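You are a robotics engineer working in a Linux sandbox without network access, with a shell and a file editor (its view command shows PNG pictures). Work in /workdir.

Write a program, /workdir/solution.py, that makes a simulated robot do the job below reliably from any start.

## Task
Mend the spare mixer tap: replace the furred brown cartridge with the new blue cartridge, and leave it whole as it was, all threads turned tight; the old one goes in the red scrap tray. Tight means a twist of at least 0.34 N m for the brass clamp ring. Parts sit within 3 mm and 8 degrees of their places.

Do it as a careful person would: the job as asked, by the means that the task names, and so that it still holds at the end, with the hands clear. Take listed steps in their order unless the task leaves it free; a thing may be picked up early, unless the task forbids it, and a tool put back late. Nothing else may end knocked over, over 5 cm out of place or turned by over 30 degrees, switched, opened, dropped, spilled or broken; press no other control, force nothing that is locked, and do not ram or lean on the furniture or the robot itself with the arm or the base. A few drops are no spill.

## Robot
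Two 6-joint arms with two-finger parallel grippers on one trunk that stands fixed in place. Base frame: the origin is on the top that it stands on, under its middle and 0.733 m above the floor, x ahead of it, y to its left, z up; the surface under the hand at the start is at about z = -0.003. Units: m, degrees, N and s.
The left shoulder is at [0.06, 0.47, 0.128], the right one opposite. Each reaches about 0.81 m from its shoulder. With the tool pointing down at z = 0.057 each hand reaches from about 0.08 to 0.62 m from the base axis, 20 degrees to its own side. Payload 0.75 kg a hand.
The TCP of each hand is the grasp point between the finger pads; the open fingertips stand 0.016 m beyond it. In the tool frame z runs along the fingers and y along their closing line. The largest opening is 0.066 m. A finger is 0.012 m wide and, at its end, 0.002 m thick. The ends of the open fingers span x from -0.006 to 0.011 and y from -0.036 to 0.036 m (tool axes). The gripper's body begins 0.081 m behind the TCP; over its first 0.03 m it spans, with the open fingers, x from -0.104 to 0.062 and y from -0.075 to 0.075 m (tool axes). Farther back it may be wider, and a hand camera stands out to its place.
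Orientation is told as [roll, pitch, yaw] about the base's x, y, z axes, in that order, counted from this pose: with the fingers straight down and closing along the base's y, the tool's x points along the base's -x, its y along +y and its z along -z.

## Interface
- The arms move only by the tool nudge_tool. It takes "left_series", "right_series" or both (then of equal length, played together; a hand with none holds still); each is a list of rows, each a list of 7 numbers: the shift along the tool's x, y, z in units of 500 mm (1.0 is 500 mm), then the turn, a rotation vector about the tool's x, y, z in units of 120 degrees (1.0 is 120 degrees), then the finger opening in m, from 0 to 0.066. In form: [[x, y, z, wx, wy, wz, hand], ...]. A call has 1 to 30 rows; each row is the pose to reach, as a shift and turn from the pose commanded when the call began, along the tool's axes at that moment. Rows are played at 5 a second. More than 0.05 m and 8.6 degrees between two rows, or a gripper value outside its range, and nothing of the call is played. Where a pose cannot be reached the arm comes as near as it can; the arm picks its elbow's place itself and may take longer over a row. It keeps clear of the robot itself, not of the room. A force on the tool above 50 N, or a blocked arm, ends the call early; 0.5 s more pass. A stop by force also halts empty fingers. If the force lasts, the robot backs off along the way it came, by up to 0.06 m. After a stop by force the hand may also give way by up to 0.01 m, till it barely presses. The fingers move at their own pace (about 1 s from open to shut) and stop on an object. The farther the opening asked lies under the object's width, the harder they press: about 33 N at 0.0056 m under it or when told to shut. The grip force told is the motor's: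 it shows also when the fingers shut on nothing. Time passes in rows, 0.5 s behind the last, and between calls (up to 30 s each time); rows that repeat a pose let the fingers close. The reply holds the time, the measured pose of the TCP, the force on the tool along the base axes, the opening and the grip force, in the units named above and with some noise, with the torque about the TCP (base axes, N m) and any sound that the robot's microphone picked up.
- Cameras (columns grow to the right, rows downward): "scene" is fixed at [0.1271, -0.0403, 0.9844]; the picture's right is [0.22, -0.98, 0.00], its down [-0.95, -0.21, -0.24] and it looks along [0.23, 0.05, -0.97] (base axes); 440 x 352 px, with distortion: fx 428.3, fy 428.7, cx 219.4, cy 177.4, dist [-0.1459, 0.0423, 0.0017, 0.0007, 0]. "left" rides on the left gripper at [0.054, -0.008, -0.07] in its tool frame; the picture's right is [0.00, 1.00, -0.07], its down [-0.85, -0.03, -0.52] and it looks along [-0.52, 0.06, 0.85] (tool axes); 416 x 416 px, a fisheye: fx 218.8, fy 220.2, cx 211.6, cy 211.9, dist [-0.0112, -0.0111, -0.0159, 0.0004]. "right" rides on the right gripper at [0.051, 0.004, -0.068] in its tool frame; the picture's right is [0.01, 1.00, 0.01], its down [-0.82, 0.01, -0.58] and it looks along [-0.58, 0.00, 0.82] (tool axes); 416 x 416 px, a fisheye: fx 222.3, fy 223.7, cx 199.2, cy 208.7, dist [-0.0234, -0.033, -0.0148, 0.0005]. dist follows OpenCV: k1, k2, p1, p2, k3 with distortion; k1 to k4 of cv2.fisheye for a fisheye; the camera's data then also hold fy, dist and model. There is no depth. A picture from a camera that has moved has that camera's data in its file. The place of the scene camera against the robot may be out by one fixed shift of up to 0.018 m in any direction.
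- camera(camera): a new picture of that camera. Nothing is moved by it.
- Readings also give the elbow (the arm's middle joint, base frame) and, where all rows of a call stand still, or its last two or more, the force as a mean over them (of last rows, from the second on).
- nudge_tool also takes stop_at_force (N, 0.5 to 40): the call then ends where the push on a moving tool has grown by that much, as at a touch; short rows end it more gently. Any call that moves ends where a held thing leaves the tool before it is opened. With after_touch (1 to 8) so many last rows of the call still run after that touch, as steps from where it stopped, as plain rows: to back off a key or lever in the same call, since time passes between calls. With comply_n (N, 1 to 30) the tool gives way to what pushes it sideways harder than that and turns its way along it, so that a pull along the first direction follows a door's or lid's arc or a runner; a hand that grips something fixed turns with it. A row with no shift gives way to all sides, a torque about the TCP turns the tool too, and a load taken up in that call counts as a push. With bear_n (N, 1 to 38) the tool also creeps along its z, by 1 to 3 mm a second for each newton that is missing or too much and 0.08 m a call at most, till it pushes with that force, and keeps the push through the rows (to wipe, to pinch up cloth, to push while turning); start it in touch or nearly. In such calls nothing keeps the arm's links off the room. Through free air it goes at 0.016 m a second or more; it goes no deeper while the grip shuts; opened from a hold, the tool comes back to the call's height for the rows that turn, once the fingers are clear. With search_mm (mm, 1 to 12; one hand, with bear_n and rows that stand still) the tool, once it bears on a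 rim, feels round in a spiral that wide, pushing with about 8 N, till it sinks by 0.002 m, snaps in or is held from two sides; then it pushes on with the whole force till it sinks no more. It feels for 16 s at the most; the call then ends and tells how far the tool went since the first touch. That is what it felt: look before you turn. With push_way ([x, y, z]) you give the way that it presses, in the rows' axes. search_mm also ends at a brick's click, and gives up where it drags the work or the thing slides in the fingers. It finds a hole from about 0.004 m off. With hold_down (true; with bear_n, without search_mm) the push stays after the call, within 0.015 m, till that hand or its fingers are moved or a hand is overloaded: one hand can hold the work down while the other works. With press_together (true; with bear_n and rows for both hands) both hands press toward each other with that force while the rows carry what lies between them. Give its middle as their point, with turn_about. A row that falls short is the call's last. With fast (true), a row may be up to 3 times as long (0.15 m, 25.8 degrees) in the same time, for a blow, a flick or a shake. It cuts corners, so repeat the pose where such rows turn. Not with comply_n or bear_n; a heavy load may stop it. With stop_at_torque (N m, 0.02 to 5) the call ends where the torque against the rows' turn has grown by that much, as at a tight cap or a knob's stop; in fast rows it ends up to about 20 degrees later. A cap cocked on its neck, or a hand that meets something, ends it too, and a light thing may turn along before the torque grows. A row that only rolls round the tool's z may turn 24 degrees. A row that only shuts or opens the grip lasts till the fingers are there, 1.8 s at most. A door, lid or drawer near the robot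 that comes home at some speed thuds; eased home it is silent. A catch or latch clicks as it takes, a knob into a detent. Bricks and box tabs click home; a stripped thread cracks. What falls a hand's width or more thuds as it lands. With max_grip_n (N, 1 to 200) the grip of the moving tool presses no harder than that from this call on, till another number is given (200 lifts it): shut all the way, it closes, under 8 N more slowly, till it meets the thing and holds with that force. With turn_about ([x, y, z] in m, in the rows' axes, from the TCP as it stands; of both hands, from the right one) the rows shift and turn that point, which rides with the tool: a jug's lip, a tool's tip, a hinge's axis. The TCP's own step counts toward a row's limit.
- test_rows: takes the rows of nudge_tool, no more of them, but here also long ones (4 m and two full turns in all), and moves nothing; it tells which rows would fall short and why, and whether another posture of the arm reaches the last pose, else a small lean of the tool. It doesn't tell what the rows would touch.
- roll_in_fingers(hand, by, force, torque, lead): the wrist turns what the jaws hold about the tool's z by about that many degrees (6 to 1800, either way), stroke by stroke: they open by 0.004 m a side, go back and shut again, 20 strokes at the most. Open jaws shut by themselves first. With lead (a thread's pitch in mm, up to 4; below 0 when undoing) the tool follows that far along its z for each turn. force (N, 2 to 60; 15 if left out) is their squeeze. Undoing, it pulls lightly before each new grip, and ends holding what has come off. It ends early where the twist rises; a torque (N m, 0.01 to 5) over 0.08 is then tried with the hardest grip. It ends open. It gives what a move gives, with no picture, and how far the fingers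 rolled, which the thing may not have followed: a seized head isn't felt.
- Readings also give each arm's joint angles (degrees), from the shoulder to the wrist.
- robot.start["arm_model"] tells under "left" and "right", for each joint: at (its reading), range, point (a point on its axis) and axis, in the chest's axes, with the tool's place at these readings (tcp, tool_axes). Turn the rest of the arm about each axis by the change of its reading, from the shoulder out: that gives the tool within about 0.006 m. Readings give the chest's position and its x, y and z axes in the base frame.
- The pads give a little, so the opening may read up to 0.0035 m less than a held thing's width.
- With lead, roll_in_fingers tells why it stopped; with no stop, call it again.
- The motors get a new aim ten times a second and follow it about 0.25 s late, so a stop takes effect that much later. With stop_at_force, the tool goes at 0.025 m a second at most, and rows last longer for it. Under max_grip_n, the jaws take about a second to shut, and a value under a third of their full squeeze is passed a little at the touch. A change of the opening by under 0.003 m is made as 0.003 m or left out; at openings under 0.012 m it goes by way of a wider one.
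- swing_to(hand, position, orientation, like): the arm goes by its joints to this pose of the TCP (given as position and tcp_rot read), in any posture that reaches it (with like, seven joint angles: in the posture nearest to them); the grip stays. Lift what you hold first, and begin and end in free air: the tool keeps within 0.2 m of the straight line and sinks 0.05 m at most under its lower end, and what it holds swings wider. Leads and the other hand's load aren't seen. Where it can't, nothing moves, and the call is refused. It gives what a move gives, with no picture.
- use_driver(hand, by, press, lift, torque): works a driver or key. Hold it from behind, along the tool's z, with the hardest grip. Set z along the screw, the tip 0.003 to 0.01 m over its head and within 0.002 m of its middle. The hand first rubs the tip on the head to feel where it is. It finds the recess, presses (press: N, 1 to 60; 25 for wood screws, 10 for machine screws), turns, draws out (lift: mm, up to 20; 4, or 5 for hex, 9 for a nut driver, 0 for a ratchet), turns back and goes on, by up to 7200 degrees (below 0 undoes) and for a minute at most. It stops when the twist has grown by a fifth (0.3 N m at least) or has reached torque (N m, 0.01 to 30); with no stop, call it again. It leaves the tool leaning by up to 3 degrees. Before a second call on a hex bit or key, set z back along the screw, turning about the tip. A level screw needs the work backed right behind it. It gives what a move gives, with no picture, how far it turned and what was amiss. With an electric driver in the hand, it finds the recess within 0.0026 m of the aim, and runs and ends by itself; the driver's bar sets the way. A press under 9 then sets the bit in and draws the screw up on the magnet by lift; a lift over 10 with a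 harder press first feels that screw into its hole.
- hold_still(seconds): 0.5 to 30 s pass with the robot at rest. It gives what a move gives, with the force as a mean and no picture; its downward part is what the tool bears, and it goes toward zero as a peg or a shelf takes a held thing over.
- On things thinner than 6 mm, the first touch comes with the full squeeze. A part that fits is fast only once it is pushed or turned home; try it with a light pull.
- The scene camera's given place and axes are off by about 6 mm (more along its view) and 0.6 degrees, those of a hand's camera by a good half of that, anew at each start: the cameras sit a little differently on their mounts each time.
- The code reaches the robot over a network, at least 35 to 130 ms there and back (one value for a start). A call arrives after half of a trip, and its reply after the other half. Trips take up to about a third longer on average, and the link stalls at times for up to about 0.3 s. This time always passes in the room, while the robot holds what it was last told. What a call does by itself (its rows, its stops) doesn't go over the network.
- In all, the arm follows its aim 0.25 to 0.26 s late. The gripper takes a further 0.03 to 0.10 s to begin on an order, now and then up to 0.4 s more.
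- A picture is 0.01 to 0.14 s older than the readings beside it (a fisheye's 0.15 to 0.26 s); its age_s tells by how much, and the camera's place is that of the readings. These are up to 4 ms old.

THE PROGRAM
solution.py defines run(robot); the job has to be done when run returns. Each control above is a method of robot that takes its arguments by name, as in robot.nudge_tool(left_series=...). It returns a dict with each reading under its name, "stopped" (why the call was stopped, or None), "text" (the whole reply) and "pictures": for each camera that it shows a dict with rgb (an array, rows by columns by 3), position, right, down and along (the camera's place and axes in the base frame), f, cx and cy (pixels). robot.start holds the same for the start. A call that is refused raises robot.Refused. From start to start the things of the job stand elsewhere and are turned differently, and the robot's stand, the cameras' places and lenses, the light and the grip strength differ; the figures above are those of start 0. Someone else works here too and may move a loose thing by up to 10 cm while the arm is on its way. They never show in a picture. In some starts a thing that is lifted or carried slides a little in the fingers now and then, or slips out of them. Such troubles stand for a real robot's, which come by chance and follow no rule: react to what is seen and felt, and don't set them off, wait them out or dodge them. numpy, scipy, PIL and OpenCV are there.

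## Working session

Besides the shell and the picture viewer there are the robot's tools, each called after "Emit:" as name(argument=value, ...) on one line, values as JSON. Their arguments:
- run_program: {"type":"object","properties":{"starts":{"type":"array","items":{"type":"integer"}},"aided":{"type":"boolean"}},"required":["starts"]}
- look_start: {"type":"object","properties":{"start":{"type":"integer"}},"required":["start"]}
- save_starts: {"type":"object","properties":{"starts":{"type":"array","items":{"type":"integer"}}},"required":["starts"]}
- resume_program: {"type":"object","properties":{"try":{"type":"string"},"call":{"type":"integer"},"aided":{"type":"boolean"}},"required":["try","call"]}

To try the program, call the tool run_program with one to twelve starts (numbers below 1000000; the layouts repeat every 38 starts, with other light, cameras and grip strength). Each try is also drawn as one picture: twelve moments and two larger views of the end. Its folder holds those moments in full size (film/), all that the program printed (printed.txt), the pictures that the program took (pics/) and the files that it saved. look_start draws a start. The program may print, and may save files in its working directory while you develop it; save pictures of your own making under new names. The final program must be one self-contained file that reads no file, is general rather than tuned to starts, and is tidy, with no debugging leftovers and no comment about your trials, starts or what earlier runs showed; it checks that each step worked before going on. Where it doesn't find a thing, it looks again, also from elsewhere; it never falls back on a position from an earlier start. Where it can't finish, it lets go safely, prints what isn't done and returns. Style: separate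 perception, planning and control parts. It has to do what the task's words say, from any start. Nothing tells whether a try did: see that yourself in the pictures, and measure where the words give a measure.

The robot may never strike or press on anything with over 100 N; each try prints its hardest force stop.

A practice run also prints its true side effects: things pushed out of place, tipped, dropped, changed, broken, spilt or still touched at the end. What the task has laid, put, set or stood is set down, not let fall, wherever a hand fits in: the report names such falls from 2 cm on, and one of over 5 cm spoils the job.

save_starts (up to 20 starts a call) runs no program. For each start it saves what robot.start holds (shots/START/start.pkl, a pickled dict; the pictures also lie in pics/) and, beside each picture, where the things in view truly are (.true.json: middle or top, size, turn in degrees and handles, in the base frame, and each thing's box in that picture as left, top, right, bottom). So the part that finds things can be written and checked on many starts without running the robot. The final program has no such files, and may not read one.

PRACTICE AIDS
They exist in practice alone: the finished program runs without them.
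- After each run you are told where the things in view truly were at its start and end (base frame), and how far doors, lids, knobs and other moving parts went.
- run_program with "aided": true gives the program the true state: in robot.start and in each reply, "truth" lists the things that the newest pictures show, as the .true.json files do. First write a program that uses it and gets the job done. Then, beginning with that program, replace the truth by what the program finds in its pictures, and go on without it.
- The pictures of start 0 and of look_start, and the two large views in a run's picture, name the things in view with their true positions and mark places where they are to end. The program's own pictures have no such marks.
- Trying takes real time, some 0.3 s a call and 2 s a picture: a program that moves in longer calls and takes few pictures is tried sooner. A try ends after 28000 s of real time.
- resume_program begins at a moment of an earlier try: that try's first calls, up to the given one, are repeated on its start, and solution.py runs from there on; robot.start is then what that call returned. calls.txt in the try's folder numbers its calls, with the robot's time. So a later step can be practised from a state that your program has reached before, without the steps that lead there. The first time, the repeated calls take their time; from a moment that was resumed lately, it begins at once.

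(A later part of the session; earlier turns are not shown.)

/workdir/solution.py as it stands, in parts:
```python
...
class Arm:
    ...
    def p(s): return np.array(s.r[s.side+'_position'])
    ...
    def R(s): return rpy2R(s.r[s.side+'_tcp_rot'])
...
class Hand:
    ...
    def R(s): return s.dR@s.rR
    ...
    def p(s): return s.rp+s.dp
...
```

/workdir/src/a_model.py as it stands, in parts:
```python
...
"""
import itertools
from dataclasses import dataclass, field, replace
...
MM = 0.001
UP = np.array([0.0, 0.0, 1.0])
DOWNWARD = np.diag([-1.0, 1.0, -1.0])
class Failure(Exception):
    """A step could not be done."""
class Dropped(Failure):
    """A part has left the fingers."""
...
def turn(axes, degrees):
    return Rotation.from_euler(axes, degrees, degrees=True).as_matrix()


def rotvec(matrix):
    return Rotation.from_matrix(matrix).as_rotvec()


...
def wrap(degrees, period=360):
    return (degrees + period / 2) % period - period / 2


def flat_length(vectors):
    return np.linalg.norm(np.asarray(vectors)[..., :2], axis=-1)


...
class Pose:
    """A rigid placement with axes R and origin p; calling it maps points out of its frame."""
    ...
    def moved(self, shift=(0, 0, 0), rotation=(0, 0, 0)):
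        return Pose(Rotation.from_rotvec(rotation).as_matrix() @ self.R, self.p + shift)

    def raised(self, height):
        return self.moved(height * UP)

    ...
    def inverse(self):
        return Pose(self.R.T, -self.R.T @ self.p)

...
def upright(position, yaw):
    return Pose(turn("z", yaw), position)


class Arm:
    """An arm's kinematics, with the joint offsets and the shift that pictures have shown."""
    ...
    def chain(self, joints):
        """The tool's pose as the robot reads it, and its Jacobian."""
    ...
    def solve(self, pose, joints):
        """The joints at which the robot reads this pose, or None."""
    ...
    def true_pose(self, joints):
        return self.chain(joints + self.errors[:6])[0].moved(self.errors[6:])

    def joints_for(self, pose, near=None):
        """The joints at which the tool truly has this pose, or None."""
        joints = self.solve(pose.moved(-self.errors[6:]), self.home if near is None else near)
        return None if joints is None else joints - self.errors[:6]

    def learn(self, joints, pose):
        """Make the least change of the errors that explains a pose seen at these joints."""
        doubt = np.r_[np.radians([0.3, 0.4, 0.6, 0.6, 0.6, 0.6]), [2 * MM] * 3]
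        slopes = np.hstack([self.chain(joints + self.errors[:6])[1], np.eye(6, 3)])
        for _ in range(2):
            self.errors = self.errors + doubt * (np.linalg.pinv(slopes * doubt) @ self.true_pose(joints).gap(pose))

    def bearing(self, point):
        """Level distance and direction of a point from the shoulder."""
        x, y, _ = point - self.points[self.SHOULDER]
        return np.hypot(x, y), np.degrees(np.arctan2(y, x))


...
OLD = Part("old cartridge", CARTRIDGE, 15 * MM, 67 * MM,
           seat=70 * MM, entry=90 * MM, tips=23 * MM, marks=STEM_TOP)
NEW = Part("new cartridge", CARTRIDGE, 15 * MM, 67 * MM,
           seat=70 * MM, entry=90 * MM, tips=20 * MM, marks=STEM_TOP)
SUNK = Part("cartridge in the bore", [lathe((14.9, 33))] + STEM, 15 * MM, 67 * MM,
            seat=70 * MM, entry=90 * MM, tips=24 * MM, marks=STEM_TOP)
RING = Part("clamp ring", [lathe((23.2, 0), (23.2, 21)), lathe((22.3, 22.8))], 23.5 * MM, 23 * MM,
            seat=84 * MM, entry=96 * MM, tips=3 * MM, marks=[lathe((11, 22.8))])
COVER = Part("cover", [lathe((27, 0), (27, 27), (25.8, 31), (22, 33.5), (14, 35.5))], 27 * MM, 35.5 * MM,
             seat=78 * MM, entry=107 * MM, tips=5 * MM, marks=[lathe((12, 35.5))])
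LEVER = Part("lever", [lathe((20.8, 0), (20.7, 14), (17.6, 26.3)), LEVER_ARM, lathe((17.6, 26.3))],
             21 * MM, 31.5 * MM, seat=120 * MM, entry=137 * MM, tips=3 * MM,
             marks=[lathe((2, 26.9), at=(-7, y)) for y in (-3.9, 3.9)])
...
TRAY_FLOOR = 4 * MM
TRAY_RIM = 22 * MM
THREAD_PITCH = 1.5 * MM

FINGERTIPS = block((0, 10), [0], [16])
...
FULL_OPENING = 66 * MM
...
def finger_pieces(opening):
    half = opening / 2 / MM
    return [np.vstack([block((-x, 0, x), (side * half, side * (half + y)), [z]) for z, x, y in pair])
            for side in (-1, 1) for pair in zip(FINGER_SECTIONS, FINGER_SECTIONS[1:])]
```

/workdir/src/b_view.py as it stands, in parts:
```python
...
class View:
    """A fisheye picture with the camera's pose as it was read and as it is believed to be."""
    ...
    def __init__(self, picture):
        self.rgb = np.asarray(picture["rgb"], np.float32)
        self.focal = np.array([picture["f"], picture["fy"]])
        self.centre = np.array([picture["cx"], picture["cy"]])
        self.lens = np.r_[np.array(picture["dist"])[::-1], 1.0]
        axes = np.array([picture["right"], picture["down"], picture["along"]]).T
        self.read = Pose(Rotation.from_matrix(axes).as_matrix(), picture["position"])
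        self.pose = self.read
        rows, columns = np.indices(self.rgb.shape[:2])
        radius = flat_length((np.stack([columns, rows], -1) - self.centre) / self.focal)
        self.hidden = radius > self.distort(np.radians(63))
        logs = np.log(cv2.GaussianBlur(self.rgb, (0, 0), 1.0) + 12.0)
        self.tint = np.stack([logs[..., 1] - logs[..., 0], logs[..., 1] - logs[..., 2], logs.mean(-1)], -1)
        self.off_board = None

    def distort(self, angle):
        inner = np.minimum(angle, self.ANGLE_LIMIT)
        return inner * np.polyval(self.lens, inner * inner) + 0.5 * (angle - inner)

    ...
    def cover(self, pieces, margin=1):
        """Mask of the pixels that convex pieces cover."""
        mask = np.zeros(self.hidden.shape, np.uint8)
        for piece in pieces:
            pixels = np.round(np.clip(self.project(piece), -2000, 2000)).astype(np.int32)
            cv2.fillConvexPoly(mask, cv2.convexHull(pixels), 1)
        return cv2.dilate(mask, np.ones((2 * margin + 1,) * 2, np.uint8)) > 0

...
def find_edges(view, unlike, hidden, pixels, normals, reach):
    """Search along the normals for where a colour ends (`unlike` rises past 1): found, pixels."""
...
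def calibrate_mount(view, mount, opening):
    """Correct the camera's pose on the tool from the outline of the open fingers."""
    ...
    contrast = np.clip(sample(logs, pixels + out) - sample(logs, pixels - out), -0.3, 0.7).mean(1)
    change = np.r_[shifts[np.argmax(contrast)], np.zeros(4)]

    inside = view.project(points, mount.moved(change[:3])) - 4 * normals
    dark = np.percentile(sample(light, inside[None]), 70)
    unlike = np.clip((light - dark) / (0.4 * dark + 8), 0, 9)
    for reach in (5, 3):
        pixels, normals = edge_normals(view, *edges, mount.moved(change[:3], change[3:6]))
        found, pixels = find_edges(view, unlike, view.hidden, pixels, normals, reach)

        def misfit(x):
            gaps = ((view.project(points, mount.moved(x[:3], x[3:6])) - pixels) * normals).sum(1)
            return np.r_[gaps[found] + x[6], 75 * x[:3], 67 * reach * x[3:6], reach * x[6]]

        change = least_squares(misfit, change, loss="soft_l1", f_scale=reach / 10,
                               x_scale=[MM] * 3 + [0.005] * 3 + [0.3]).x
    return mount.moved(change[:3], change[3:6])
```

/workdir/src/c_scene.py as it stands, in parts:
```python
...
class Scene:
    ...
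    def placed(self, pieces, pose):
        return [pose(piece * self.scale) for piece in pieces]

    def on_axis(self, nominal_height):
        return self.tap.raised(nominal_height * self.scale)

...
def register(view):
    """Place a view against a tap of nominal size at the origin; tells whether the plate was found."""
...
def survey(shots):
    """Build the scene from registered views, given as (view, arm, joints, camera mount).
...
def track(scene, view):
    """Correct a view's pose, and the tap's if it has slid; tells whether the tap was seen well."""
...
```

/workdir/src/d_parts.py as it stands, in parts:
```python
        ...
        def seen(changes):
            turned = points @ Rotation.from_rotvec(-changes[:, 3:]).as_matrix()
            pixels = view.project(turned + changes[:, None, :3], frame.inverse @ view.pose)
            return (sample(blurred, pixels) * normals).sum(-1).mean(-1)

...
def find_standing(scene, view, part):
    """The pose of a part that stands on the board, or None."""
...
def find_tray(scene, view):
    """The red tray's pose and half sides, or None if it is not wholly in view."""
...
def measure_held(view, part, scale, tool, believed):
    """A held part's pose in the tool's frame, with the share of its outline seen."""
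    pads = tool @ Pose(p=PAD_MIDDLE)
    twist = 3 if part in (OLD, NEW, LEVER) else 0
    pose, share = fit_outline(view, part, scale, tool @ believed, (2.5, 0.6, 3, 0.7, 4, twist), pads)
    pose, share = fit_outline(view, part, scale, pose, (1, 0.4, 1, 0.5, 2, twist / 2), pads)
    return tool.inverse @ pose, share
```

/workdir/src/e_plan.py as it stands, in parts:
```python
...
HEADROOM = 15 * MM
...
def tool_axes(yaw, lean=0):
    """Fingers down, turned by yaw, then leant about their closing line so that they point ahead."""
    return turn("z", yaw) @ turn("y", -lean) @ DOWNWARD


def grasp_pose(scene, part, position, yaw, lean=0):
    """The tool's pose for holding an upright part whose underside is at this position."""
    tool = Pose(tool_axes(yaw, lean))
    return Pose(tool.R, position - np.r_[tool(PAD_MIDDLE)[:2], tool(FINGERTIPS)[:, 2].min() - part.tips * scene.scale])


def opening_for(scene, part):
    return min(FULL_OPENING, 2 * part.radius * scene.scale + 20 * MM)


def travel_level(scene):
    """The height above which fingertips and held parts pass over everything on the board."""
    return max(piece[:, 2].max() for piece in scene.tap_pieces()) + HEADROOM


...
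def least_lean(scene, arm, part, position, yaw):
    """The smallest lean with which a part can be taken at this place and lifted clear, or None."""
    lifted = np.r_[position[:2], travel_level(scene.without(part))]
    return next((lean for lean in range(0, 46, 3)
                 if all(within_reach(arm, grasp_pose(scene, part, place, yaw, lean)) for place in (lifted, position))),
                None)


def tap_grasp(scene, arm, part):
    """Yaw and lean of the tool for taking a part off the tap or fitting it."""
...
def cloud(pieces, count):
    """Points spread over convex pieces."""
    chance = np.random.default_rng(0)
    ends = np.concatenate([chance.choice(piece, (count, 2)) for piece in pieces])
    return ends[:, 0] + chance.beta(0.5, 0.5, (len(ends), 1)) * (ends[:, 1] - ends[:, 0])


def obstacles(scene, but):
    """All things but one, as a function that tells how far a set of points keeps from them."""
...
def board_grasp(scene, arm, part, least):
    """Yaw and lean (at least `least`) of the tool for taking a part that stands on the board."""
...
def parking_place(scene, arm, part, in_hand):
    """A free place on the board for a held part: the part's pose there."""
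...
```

```bash
cd /workdir && cat > src/f_hand.py <<'EOF'


# ======================================================================================
# Control
# ======================================================================================

TOUCH = 6       # N beyond friction that count as a contact


class Hand:
    """Moves one arm and its gripper. Its joints are springs with friction.

    A joint stands still while its command leads its reading by an angle within SLACK, and the
    shoulder's lead beyond that is the gauge of the vertical force.
    """
    SLACK = np.radians([[-0.25, -2.3, -0.8, -0.2, -0.15, -0.25], [0.15, -0.2, 0, 0.2, 0.25, 0.25]])
    SHOULDER_STIFFNESS = 260      # N m per radian

    def __init__(self, robot, side):
        self.robot, self.side, self.arm = robot, side, Arm(robot.start, side)
        self.outward = 1 if side == "left" else -1
        self.slack = self.SLACK.copy()
        self.held = self.in_hand = None
        self.sounds = []
        self.read(robot.start)
        self.command, self.opening = self.joints, FULL_OPENING
        self.mount = self.pose.inverse @ View(robot.start["pictures"][side]).read

    @property
    def pose(self):
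        return self.arm.true_pose(self.joints)

    @property
    def part_pose(self):
        return self.pose @ self.in_hand

    @property
    def lead(self):
        return self.command - self.joints

    def read(self, reply):
        tool = Pose(turn("xyz", reply[f"{self.side}_tcp_rot"]) @ DOWNWARD, reply[f"{self.side}_position"])
        rounded = np.radians(reply[f"{self.side}_joint angles"])[Arm.JOINTS]
        joints = self.arm.solve(tool, rounded)
        self.joints = rounded if joints is None else joints
        self.width = reply[f"{self.side}_gripper_width"]
        self.twist = abs(reply[f"{self.side}_ft_torque"][2])
        self.stopped = reply["stopped"]
        self.sounds += re.findall("snap|pop", str(reply.get("heard")))
        if self.held and self.width < 1.1 * self.held.radius:
            part, self.held = self.held, None
            raise Dropped(f"the {part.name} slipped out of the fingers")

    def picture(self):
        self.read(self.robot.hold_still(seconds=0.5))
        view = View(self.robot.camera(camera=self.side)["pictures"][self.side])
        view.pose = self.pose @ self.mount
        view.hidden |= view.cover([self.pose(piece) for piece in finger_pieces(self.width + 2 * MM)], 0)
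        return view

    def aim(self, joints):
        pose, self.command = self.arm.chain(joints)[0], joints
        self.read(self.robot.swing_to(
            hand=self.side, position=pose.p.tolist(), like=np.insert(np.degrees(joints), 2, 0).tolist(),
            orientation=Rotation.from_matrix(pose.R @ DOWNWARD).as_euler("xyz", degrees=True).tolist()))
        if self.stopped:
            self.command = self.joints
            raise Failure(f"the {self.side} arm was stopped")

    def play(self, commands, **options):
        """Run through joint commands, five a second; tells whether that went without a stop."""
        for first in range(0, len(commands), 30):
            origin, batch = self.arm.chain(self.command)[0].inverse, commands[first:first + 30]
            steps = [origin @ self.arm.chain(joints)[0] for joints in batch]
            rows = [np.r_[step.p / 0.5, np.degrees(rotvec(step.R)) / 120, self.opening].tolist() for step in steps]
            self.command = batch[-1]
            try:
                self.read(self.robot.nudge_tool(**{f"{self.side}_series": rows}, **options))
            finally:
                if self.stopped:
                    self.command = self.joints
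            if self.stopped:
                return False
        return True

    def relax(self):
        self.aim(self.joints + self.slack.mean(0))

    def nudge(self, change):
        """Shift and turn the commanded pose a little."""
        jacobian = self.arm.chain(self.command + self.arm.errors[:6])[1]
        self.aim(self.command + np.linalg.solve(jacobian.T @ jacobian + 1e-5 * np.eye(6), jacobian.T @ change))

    def move(self, goal):
        """Go to a pose along a straight line, to within some millimetres."""
        start = self.pose
        gap = start.gap(goal)
        count = int(max(np.linalg.norm(gap[:3]) / (25 * MM), np.degrees(np.linalg.norm(gap[3:])) / 5.5)) + 1
        joints, turned_at, lead, commands = self.joints, self.joints, np.clip(self.lead, *self.slack), []
        for share in np.arange(1, count + 1) / count:
            joints = self.arm.joints_for(start.moved(share * gap[:3], share * gap[3:]), joints)
            if joints is None:
                raise Failure(f"a place is out of the {self.side} arm's reach")
            moves = np.abs(joints - turned_at) > 0.1 * np.ptp(self.slack, axis=0)
            lead = np.where(moves, np.where(joints > turned_at, self.slack[1], self.slack[0]), lead)
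            turned_at = np.where(moves, joints, turned_at)
            commands.append(turned_at + lead)
        if not self.play(commands):
            raise Failure(f"the {self.side} arm was stopped")

    def settle(self, goal, tolerance):
        """Work the tool onto a pose nearby, to within this much sideways."""
        for _ in range(15):
            gap = self.pose.gap(goal)
            askew = np.degrees(np.linalg.norm(gap[3:]))
            if flat_length(gap) < tolerance and abs(gap[2]) < 4 * MM and askew < 0.8:
                return
            if flat_length(gap) > 8 * MM or abs(gap[2]) > 6 * MM or askew > 4:
                self.move(goal)
            else:
                self.nudge(0.7 * gap)

    def slide(self, goal, step, force=TOUCH, steer=0.5, until=lambda: False):
        """Go straight up or down in steps; tells whether that ended before the force was met."""
        down = int(goal.p[2] < self.pose.p[2])
        way = 1 - 2 * down
        free_leads = [self.slack[down, Arm.SHOULDER]] * 2
        idle = way * (self.lead[Arm.SHOULDER] - free_leads[0]) - np.radians(0.4)
        self.command = self.command - way * max(idle, 0) * np.eye(6)[Arm.SHOULDER]
        for _ in range(90):
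            gap, height = self.pose.gap(goal), self.pose.p[2]
            if way * gap[2] < 0.7 * MM or until():
                return True
            advance = np.clip(way * gap[2], 1.5 * MM, step)
            self.nudge(np.r_[np.clip(steer * gap[:2], -1.5 * MM, 1.5 * MM), way * advance, 0.6 * steer * gap[3:]])
            if way * (self.pose.p[2] - height) > 0.6 * advance:
                free_leads.append(self.lead[Arm.SHOULDER])
                self.slack[down, Arm.SHOULDER] = np.median(free_leads[-7:])
            elif self.vertical_force(down) > force:
                break
        return False

    def vertical_force(self, down):
        """How hard the tool pushes down, or else pulls up."""
        excess = (self.lead - self.slack[down])[Arm.SHOULDER] * (2 * down - 1)
        return self.SHOULDER_STIFFNESS * excess / max(self.arm.bearing(self.pose.p)[0], 0.45)

    def press(self, force, until=lambda: False):
        return self.slide(self.pose.raised(-25 * MM), 2 * MM, force, steer=0, until=until)

    def roll(self, degrees, pace=20, **options):
        """Turn the wrist alone, anticlockwise from above, by `pace` degrees a row."""
        way = -np.sign(self.arm.axes[Arm.ROLL] @ self.arm.tool.R[:, 2]) * np.eye(6)[Arm.ROLL]
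        angles = np.linspace(0, np.radians(degrees), int(np.ceil(abs(degrees) / pace)) + 1)[1:]
        return self.play([self.command + angle * way for angle in angles], **options)

    def set_fingers(self, opening):
        self.held = None
        self.relax()
        self.opening = opening
        self.play([self.command])

    def grip(self, part, pose, scale):
        """Shut the fingers on a part that has this pose; tells whether they found it."""
        self.set_fingers(0.0)
        if abs(self.width + MM - 2 * part.radius * scale) > 4 * MM:
            return False
        in_hand = self.pose.inverse @ pose
        self.held, self.in_hand = part, Pose(in_hand.R, in_hand.p * [1, 0, 1])
        return True
EOF
sed -i 's/^import itertools/import itertools\nimport re/' src/a_model.py
cat > src/g_job.py <<'EOF'


# ======================================================================================
# The job
# ======================================================================================

TRIES = 4
STROKE = 240
TIGHT_READING = 0.62      # N m at the wrist, of which its own friction takes up to 0.2
SEARCH_PATTERN = MM * np.array([(0, 0), (0, 0), (1, 0), (-1, 0), (0, 1), (0, -1), (2, 0), (-2, 0),
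                                (1.3, 1.3), (-1.3, -1.3), (1.3, -1.3), (-1.3, 1.3)])


class Job:
    def __init__(self, robot):
        self.left, self.right = self.hands = Hand(robot, "left"), Hand(robot, "right")
        self.scene = self.worker = self.active = None

    def steps(self):
        return [("look over the work", self.look_over),
                ("take off the lever", lambda: self.remove(self.worker, LEVER, self.park)),
                ("take off the cover", lambda: self.remove(self.worker, COVER, self.park)),
                ("undo the clamp ring", self.undo_ring),
                ("take off the clamp ring", lambda: self.remove(self.worker, RING, self.park)),
                ("put the old cartridge in the tray", lambda: self.remove(self.right, OLD, self.scrap)),
                ("put in the new cartridge", lambda: self.install(self.left, NEW)),
                ("turn the new cartridge onto its key", self.key_cartridge),
                ("put on the clamp ring", lambda: self.install(self.worker, RING)),
                ("tighten the clamp ring", self.tighten_ring),
                ("put on the cover", lambda: self.install(self.worker, COVER)),
                ("put on the lever", lambda: self.install(self.worker, LEVER)),
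                ("take the hands away", lambda: self.use(None))]

    # ---- Looking and getting about

    def look_over(self):
        """Find the tap, the board, the tray and the new cartridge."""
        shots = []
        for hand in self.hands:
            hand.relax()
            self.rest(hand)
        for hand in self.hands:
            self.use(hand)
            shots += self.take_survey_pictures(hand)
        self.scene = survey(shots)
        for view, *_ in shots:
            self.update_loose_things(view)
        self.worker = min(self.hands, key=lambda hand: hand.arm.bearing(self.scene.tap.p)[0])

    def take_survey_pictures(self, hand):
        shots, mounts = [], []
        for x, y, yaw in ((0.3, 0.24, -35), (0.33, 0.1, 60), (0.33, 0.1, -10), (0.33, 0.1, -110), (0.22, 0.05, 0),
                          (0.36, 0.18, -60), (0.22, 0.18, -30), (0.28, 0.05, 30)):
            hand.move(Pose(tool_axes(hand.outward * yaw), [x, hand.outward * y, 0.235]))
            view = hand.picture()
            mounts.append(hand.mount.gap(calibrate_mount(view, hand.mount, hand.width)))
            if register(view):
                shots.append((view, hand.arm, hand.joints))
            if len(shots) == 5:
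                break
        if len(shots) < 3:
            raise Failure("the tap was not found")
        hand.mount = hand.mount.moved(*np.median(mounts, axis=0).reshape(2, 3))
        return [(*shot, hand.mount) for shot in shots]

    def look(self, hand):
        """Take a picture and correct from it where the hand is and how its part sits in it."""
        view = hand.picture()
        fingers = view.hidden
        if hand.held:
            in_hand, share = measure_held(view, hand.held, self.scene.scale, hand.pose, hand.in_hand)
            if share > JUST_SEEN:
                hand.in_hand = in_hand
            view.hidden = fingers | view.cover(self.scene.placed(hand.held.pieces, hand.part_pose), 3)
        track(self.scene, view)
        hand.arm.learn(hand.joints, view.pose @ hand.mount.inverse)
        return view

    def update_loose_things(self, view):
        self.scene.tray, self.scene.tray_sides = find_tray(self.scene, view) or (self.scene.tray, self.scene.tray_sides)
        if NEW not in self.scene.fitted and self.left.held is not NEW:
            pose = find_standing(self.scene, view, NEW)
            if pose:
                self.scene.loose[NEW] = pose

    def rest(self, hand):
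        hand.move(Pose(tool_axes(-30 * hand.outward), [0.27, 0.36 * hand.outward, 0.29]))

    def use(self, hand):
        """Clear the work of the other hand."""
        if self.active not in (None, hand):
            self.rise(self.active)
            self.rest(self.active)
        self.active = hand

    def lifted(self, hand, pose):
        """The pose, raised if need be till the fingers and their part pass over everything."""
        lowest = min(pose(FINGERTIPS)[:, 2].min(), (pose @ hand.in_hand).p[2] if hand.held else np.inf)
        return pose.raised(max(0, travel_level(self.scene) - lowest)) if self.scene else pose

    def rise(self, hand):
        above = self.lifted(hand, hand.pose)
        if above.p[2] > hand.pose.p[2] + 4 * MM:
            hand.move(above)

    def go_over(self, hand, pose):
        self.use(hand)
        self.rise(hand)
        hand.move(self.lifted(hand, pose))

    def let_go(self, hand, part):
        """Open the fingers and draw them up off a part."""
        hand.set_fingers(opening_for(self.scene, part))
        hand.slide(hand.pose.raised((part.height - part.tips) * self.scene.scale), 7 * MM, force=15)

    # ---- Taking and setting down

    def reach_round(self, hand, part, yaw, lean, height=None):
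        """Bring the open fingers down on both sides of a part on the tap."""
        def goal():
            return grasp_pose(self.scene, part, self.scene.on_axis(height or part.seat).p, yaw, lean)

        self.go_over(hand, goal())
        hand.set_fingers(opening_for(self.scene, part))
        self.look(hand)
        hand.settle(self.lifted(hand, goal()), 1 * MM)
        for above in (part.height - part.tips + 6 * MM, 0):
            if hand.pose.p[2] > goal().p[2] + above and not hand.slide(goal().raised(above), 5 * MM):
                break
            self.look(hand)
        hand.settle(goal(), 0.6 * MM)

    def take_from_tap(self, hand, part):
        scene = self.scene
        height = part.seat + (RING_TRAVEL if part is RING else 0)
        self.reach_round(hand, part, *tap_grasp(scene, hand.arm, part), height)
        if not hand.grip(part, scene.on_axis(height), scene.scale):
            self.let_go(hand, part)
            return
        start = hand.pose
        if not hand.slide(start.raised(14 * MM), 2.5 * MM, force=25):
            raise Failure(f"the {part.name} is stuck")
        scene.fitted.remove(part)
        hand.slide(self.lifted(hand, start), 5 * MM, force=15)
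        self.look(hand)

    def seek(self, hand, part):
        """Find a part on the board, looking first where it was last seen."""
        scene = self.scene
        places = [scene.loose[part].p] if part in scene.loose else []
        places += list(scene.board([[x, hand.outward * y, 0] for x, y in ((0, 0.18), (-0.1, 0.14), (-0.05, 0))]))
        for place in places:
            self.go_over(hand, viewpoint(scene, hand.arm, place))
            view = self.look(hand)
            self.update_loose_things(view)
            pose = find_standing(scene, view, part)
            if pose:
                scene.loose[part] = pose
                return
        raise Failure(f"the {part.name} was not found")

    def take_from_board(self, hand, part):
        scene = self.scene
        hand.set_fingers(FULL_OPENING)
        self.seek(hand, part)
        yaw, lean = board_grasp(scene, hand.arm, part, tap_grasp(scene, hand.arm, part)[1])

        def goal():
            return grasp_pose(scene, part, scene.loose[part].p, yaw, lean)

        self.go_over(hand, goal())
        hand.set_fingers(opening_for(scene, part))
        hover = (part.height - part.tips) * scene.scale + HEADROOM
        hand.move(goal().raised(hover))
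        for height in (hover, 0):
            pose = find_standing(scene, self.look(hand), part)
            if pose is None or flat_length(pose.p - scene.loose[part].p) > 15 * MM:
                return
            scene.loose[part] = pose
            hand.settle(goal().raised(height), 1 * MM)
            if height:
                hand.slide(goal(), 5 * MM)
        if hand.grip(part, scene.loose[part], scene.scale):
            del scene.loose[part]
        else:
            self.let_go(hand, part)

    def set_down(self, hand, place):
        """Lower the held part till it stands at a place, and let go; returns its pose."""
        part = hand.held
        hand.move(place.raised(30 * MM) @ hand.in_hand.inverse)
        self.look(hand)
        goal = place @ hand.in_hand.inverse
        hand.settle(goal.raised(hand.pose.p[2] - goal.p[2]), 3 * MM)
        hand.slide(goal.raised(-15 * MM), 3 * MM)
        pose = hand.part_pose
        if abs(pose.p[2] - place.p[2]) > 8 * MM:
            self.rise(hand)
            return None
        self.let_go(hand, part)
        return upright([*pose.p[:2], place.p[2]], pose.yaw)

    def park(self, hand):
        scene, part = self.scene, hand.held
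        for _ in range(2):
            place = parking_place(scene, hand.arm, part, hand.in_hand)
            self.go_over(hand, place @ hand.in_hand.inverse)
            self.update_loose_things(self.look(hand))
            if is_free(scene, part, place):
                pose = self.set_down(hand, place)
                if pose:
                    scene.loose[part] = pose
                    return True
        return False

    def scrap(self, hand):
        scene = self.scene
        for _ in range(3):
            before = scene.tray.p if scene.tray else scene.board([0.02, -0.2, 0])
            place = tray_place(scene, hand.arm, before, hand.in_hand)
            self.go_over(hand, place.moved(upright(before, 0).R @ [0, 0, 0]) @ hand.in_hand.inverse)
            self.update_loose_things(self.look(hand))
            if scene.tray and flat_length(scene.tray.p - before) < 10 * MM:
                return bool(self.set_down(hand, tray_place(scene, hand.arm, scene.tray.p, hand.in_hand)))
        return False

    def carry(self, hand, part, deliver):
        """Take a part from wherever it is and deliver it, starting again after a mishap."""
        for _ in range(TRIES):
            try:
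                if hand.held is None:
                    (self.take_from_tap if part in self.scene.fitted else self.take_from_board)(hand, part)
                if hand.held and deliver(hand):
                    return
            except Dropped as mishap:
                print(f"Note: {mishap}.")
                hand.set_fingers(FULL_OPENING)
        raise Failure(f"the {part.name} could not be brought to its place")

    def remove(self, hand, part, deliver):
        self.carry(hand, part, deliver)

    def install(self, hand, part):
        self.carry(hand, part, self.fit)

    # ---- Work on the tap

    def fit(self, hand):
        """Lower the held part onto the tap, feeling for the way in, and press it home."""
        scene, part = self.scene, hand.held
        tool_yaw = tap_grasp(scene, hand.arm, part)[0]

        def goal(height, offset=(0, 0)):
            tool = hand.in_hand.inverse
            yaw = scene.tap.yaw if part is LEVER else tool_yaw - tool.yaw
            return upright(scene.tap([*offset, height * scene.scale]), yaw) @ tool

        hover, inside = part.entry + 10 * MM, part.entry - 4 * MM
        self.go_over(hand, goal(hover))
        self.look(hand)
        hand.settle(self.lifted(hand, goal(hover)), 1 * MM)
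        for offset in SEARCH_PATTERN:
            hand.slide(goal(hover), 4 * MM)
            self.look(hand)
            hand.settle(goal(hover, offset), 0.4 * MM)
            hand.slide(goal(part.seat - 5 * MM, offset), 2 * MM)
            if hand.pose.p[2] < goal(inside).p[2]:
                break
        else:
            return False
        if part in (COVER, LEVER):
            hand.press(32, until=lambda: hand.sounds[-1:] == ["snap"])
        scene.fitted.append(part)
        self.let_go(hand, part)
        hand.sounds.clear()
        self.look(hand)
        return True

    def regrip(self, hand, part, yaw, height):
        """Turn the open fingers back to this yaw and shut them on a part on the tap's axis."""
        middle = hand.arm.bearing(self.scene.tap.p)[1]
        hand.roll(wrap(yaw - middle) - wrap(hand.pose.yaw - middle))
        self.look(hand)
        pose = self.scene.on_axis(height)
        hand.settle(Pose(tool_axes(yaw), pose.p + (part.tips * self.scene.scale + FINGERTIPS[0, 2]) * UP), 0.5 * MM)
        if not hand.grip(part, pose, self.scene.scale):
            raise Failure(f"the fingers did not find the {part.name}")

    def undo_ring(self):
        hand = self.worker
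        middle = hand.arm.bearing(self.scene.tap.p)[1]
        self.reach_upright(hand, RING, RING.seat + RING_TRAVEL / 2)
        for stroke in range(7):
            self.regrip(hand, RING, middle - STROKE / 2, RING.seat + RING_TRAVEL / 2)
            if stroke == 0:
                hand.press(12)
                hand.roll(24, pace=4)
                hand.relax()
            hand.roll(STROKE)
            hand.set_fingers(FULL_OPENING)
        hand.roll(-STROKE / 2)
        self.leave_upright(hand, RING)

    def reach_upright(self, hand, part, height):
        """Bring the open fingers round a part with the wrist on the tap's axis."""
        scene = self.scene
        yaw, place = hand.arm.bearing(scene.tap.p)[1], scene.on_axis(height).p
        self.reach_round(hand, part, yaw, least_lean(scene, hand.arm, part, place, yaw), height)
        hand.settle(grasp_pose(scene, part, place, yaw), 1 * MM)

    def leave_upright(self, hand, part):
        scene = self.scene
        yaw = hand.arm.bearing(scene.tap.p)[1]
        hand.set_fingers(FULL_OPENING)
        hand.roll(wrap(yaw - hand.pose.yaw))
        place = scene.on_axis(part.seat).p
        hand.move(self.lifted(hand, grasp_pose(scene, part, place, yaw, least_lean(scene, hand.arm, part, place, yaw))))

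    def tighten_ring(self):
        hand = self.worker
        middle = hand.arm.bearing(self.scene.tap.p)[1]
        self.reach_upright(hand, RING, RING.seat + RING_TRAVEL / 2)
        for stroke in range(10):
            self.regrip(hand, RING, middle + STROKE / 2, RING.seat + RING_TRAVEL / 2)
            hand.press(2)
            if not hand.roll(-STROKE, pace=12 if stroke < 3 else 4, stop_at_torque=0.2):
                break
            hand.set_fingers(FULL_OPENING)
        else:
            raise Failure("the clamp ring does not get tight")
        hand.press(12)
        for _ in range(15):
            hand.roll(-2.5)
            if hand.twist > TIGHT_READING:
                break
        else:
            raise Failure("the clamp ring does not get tight")
        self.leave_upright(hand, RING)

    def key_cartridge(self):
        hand, scene = self.worker, self.scene
        middle = hand.arm.bearing(scene.tap.p)[1]
        self.reach_upright(hand, SUNK, SUNK.seat + KEY_HEIGHT)
        self.regrip(hand, SUNK, middle + 100, SUNK.seat + KEY_HEIGHT)
        start = hand.pose.p[2]
        hand.press(4)
        for _ in range(42):
            if hand.pose.p[2] < start - 0.6 * KEY_HEIGHT or hand.twist > 0.3:
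                break
            hand.roll(-5)
        else:
            raise Failure("the new cartridge does not find its key")
        hand.press(10)
        hand.set_fingers(opening_for(scene, SUNK))
        self.look(hand)
        self.leave_upright(hand, SUNK)

    def give_up(self):
        """Put down whatever is held and take the hands away."""
        hand = self.active
        if hand.held:
            self.park(hand)
        self.use(None)


def run(robot):
    job = Job(robot)
    steps = job.steps()
    for done, (_, step) in enumerate(steps):
        try:
            step()
        except (Failure, robot.Refused) as trouble:
            print(f"Stopped because {trouble}. Not done: {', '.join(name for name, _ in steps[done:])}.")
            job.give_up()
            return
    print("The cartridge is replaced and the tap is whole again.")
EOF
cat >> src/e_plan.py <<'EOF'


def is_free(scene, part, place):
    return obstacles(scene, part)(cloud(scene.placed(part.pieces, place), 60), 12 * MM) >= 12 * MM


def tray_place(scene, arm, position, in_hand):
    """The held part's pose on the tray's floor, with the hand pointing away from its shoulder."""
    return upright([*position[:2], scene.level + TRAY_FLOOR], arm.bearing(position)[1] - in_hand.inverse.yaw)


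def viewpoint(scene, arm, place):
    """A pose of the tool from which its camera sees a place on the board."""
    distance, direction = arm.bearing(place)
    back = max(20 * MM, distance - 0.5)
    return Pose(tool_axes(direction / 2), upright(place, direction)([-back, 0, 0.13]))
EOF
python - <<'EOF'
s=open('/workdir/src/a_model.py').read()
s=s.replace("THREAD_PITCH = 1.5 * MM\n","RING_TRAVEL = 5 * MM\nKEY_HEIGHT = 4 * MM\n")
open('/workdir/src/a_model.py','w').write(s)
s=open('/workdir/src/b_view.py').read()
s=s.replace("        self.hidden = radius > self.distort(np.radians(63))\n","        self.border = radius > self.distort(np.radians(63))\n        self.hidden = self.border.copy()\n")
s=s.replace("find_edges(view, unlike, view.hidden, pixels, normals, reach)\n\n        def misfit","find_edges(view, unlike, view.border, pixels, normals, reach)\n\n        def misfit")
open('/workdir/src/b_view.py','w').write(s)
EOF
cat > src/z_debug.py <<'EOF'


# ---------------- debugging wrapper (not in the final program)
import pickle, time, copy, traceback
np.set_printoptions(precision=1, suppress=True, linewidth=220)
_LOG = []; _T = {}; _J = []; _CALLS = []; _TR = []
_KEY = {'old cartridge': 'brown', 'new cartridge': 'new blue', 'cartridge in the bore': 'new blue', 'clamp ring': 'ring', 'cover': 'cover', 'lever': 'lever'}
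def _pp(P): return None if P is None else (P.R, P.p)
def _snap(sc):
    return sc and dict(tap=_pp(sc.tap), scale=sc.scale, board=_pp(sc.board), board_sides=sc.board_sides, tray=_pp(sc.tray), tray_sides=sc.tray_sides,
                       fitted=[p.name for p in sc.fitted], loose={p.name: _pp(q) for p, q in sc.loose.items()})
def _tt(key):
    return next((t for n, t in _T.items() if key in n), None)
def _ttap():
    t = _tt('spare mixer')
    if not t: return None, None
    s = sum(t['size']) / 0.42
    return upright([*t['centre'][:2], t['foot_top_z'][0]], t['yaw'] + 90) @ Pose(p=[0.03023 * s, 0, 0]), s
def _true_rel(part):
    tap, s = _ttap(); t = _tt(_KEY[part.name])
    if not (tap and t): return ''
    P = upright([*t['centre'][:2], t['centre'][2] - t['size'][2] / 2], t['yaw'] + 90)
    if part is LEVER: P = P @ Pose(p=[0.03135 * s, 0, 0])
    P = tap.inverse @ P
    return f'TRUE {P.p / s / MM} y{P.yaw:.0f} t{t["tilt"]}'
def _rel(P):
    sc = _J[0].scene; P = sc.tap.inverse @ P
    return f'{P.p / sc.scale / MM} y{P.yaw:.1f} t{P.tilt:.1f}'
class _Robot:
    def __init__(s, r): s.r = r; s.start = r.start; s.Refused = r.Refused; s.n = 0; s.t = 0
    def __getattr__(s, name):
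        def call(**kw):
            rep = getattr(s.r, name)(**kw); s.n += 1; s.t = rep.get('time', s.t)
            if name == 'camera':
                _T.clear(); _T.update({t['name']: t for t in rep.get('truth') or [] if 'centre' in t})
                _LOG.append(dict(side=kw['camera'], pic=rep['pictures'][kw['camera']], truth=dict(_T), call=s.n))
            else:
                s.last = rep
                if rep.get('heard') or rep['stopped']: print(f'      !! call {s.n} t={s.t}', rep.get('heard') or '', rep['stopped'] or '')
            return rep
        return call
def _wrap(owner, name, after=None, before=None):
    f = getattr(owner, name) if owner else globals()[name]
    def g(*a, **k):
        c = before(*a, **k) if before else None
        r = f(*a, **k)
        if after: after(r, c, *a, **k)
        return r
    if owner: setattr(owner, name, g)
    else: globals()[name] = g
def _b_pic(r, c, h):
    _LOG[-1].update(joints=h.joints, tool=_pp(h.pose), mount=_pp(h.mount), width=h.width, held=h.held and h.held.name, in_hand=_pp(h.in_hand), scene=_snap(_J[0].scene))
_wrap(Hand, 'picture', _b_pic)
_wrap(Hand, 'read', lambda r, c, h, rep: hasattr(h, 'command') and _CALLS.append(dict(n=h.robot.n, side=h.side, q=h.joints, c=h.command, p=h.pose.p, F=rep[h.side + '_contact_force'], T=rep[h.side + '_ft_torque'], w=h.width, held=h.held and h.held.name)))
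_wrap(None, 'adjust', lambda r, c, *a, **k: _TR.append(f'{r[1]}/{r[0]}'))
_wrap(None, 'measure_held', lambda r, c, *a, **k: _TR.append(f'held {r[1]:.2f} d{(r[0].p - a[4].p) / MM}'))
def _a_look(v, c, j, h, *a, **k):
    g = c[0].gap(h.pose); t = c[1].gap(j.scene.tap); _LOG[-1].update(after=_pp(v.pose), scene_after=_snap(j.scene), in_hand_after=_pp(h.in_hand))
    print(f'   look#{len(_LOG) - 1} c{h.robot.n} {h.side[0]} d{g[:3] / MM}{np.degrees(g[3:])} tap{t[:2] / MM}{np.degrees(t[5]):.1f}', *_TR,
          f'| {_rel(h.part_pose)} {_true_rel(h.held)}' if h.held else '')
_wrap(Job, 'look', _a_look, lambda j, h, *a, **k: (_TR.clear(), h.pose, j.scene.tap)[1:])
_wrap(None, 'find_standing', lambda r, c, sc, v, p: print('   standing', p.name, r and _rel(r), _true_rel(p), *_SH), lambda *a: _SH.clear())
_SH = []
_wrap(None, 'fit_outline', lambda r, c, *a, **k: _SH.append(f'{r[1]:.2f}'))
def _a_tray(r, c, sc, v):
    tap, s = _ttap(); t = _tt('tray')
    print('   tray', r and (_rel(r[0]), r[1][:2] / MM), tap and t and tap.inverse(t['centre']) / s / MM)
_wrap(None, 'find_tray', _a_tray)
def _a_slide(r, c, h, goal, step, force=TOUCH, **k):
    C = _CALLS[c:]; sc = _J[0].scene; dz = (h.part_pose.p[2] if h.held else h.pose(FINGERTIPS)[:, 2].min()) - h.pose.p[2] - sc.level
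    print(f'   slide c{h.robot.n} {r} n{len(C)} r{h.arm.bearing(goal.p)[0]:.2f} to {(goal.p[2] + dz) / sc.scale / MM:.0f} slack{np.degrees(h.slack[:, 1])} dev{max([flat_length(x["p"] - goal.p) for x in C] + [0]) / MM:.1f}:',
          *[f'{(x["p"][2] + dz) / sc.scale / MM:.1f}/{np.degrees(x["c"] - x["q"])[1]:.1f}' for x in C[-14:]], f'F{C[-1]["F"]}' if C else '')
_wrap(Hand, 'slide', _a_slide, lambda *a, **k: len(_CALLS))
_wrap(Hand, 'settle', lambda r, c, h, g, tol: len(_CALLS) - c > 5 and print(f'   settle n{len(_CALLS) - c} {h.pose.gap(g)[:3] / MM}'), lambda *a, **k: len(_CALLS))
_wrap(Hand, 'grip', lambda r, c, h, p, pose, s: print(f'   grip {p.name} {r} w{h.width / MM:.1f} ratio {h.width / 2 / p.radius / (_ttap()[1] or s):.3f} {h.in_hand and h.in_hand.p / MM}', _true_rel(p)))
_wrap(Hand, 'roll', lambda r, c, h, d, *a, **k: h.held and print(f'   roll {d:.0f} {r} yaw {h.pose.yaw:.1f} T{h.twist} z{h.pose.p[2] / MM:.1f} lead{np.degrees(h.lead)}'))
def _a_survey(sc, c, shots):
    tap, s = _ttap()
    print('   survey', sc.tap.p / MM, round(sc.tap.yaw, 1), f'scale {sc.scale:.4f}', sc.board_sides / MM, tap and f'TRUE {tap.p / MM} {tap.yaw:.0f} {s:.4f} ratio {sc.scale / s:.4f}', len(shots))
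    for a in dict.fromkeys(x[1] for x in shots): print('     errors', np.degrees(a.errors[:6]), a.errors[6:] / MM)
    print('     resid', np.array([np.linalg.norm(v.pose.gap(a.true_pose(q) @ m)[:3]) / MM for v, a, q, m in shots]))
_wrap(None, 'survey', _a_survey)
_steps = Job.steps
def _named(j):
    _J.append(j)
    def mk(n, f):
        def g():
            print(f'== {n} (call {j.left.robot.n}, t {j.left.robot.t}, cpu {time.process_time():.0f})'); f()
            if n == _STOP: raise SystemExit
        return n, g
    return [mk(n, f) for n, f in _steps(j)]
Job.steps = _named
_run = run
_STOP = None
def run(robot):
    r = _Robot(robot)
    try: _run(r)
    except SystemExit: pass
    except Exception: print(traceback.format_exc())
    finally:
        pickle.dump(dict(log=_LOG, calls=_CALLS, start={k: v for k, v in robot.start.items()}), open('dbg.pkl', 'wb'))
        print('END calls', r.n, 'pics', len(_LOG), 't', r.t)
EOF
cat > mk.sh <<'EOF'
#!/bin/bash
# mk.sh [d [stop-step]] : build solution.py, with the debugging wrapper if asked
cd /workdir; cat src/[a-y]_*.py > solution.py
if [ "$1" = d ]; then cat src/z_debug.py >> solution.py; [ -n "$2" ] && echo "_STOP = '$2'" >> solution.py; fi
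python -c "import solution"
EOF
chmod +x mk.sh; ./mk.sh d "look over the work"
```

```text
(no output)
```

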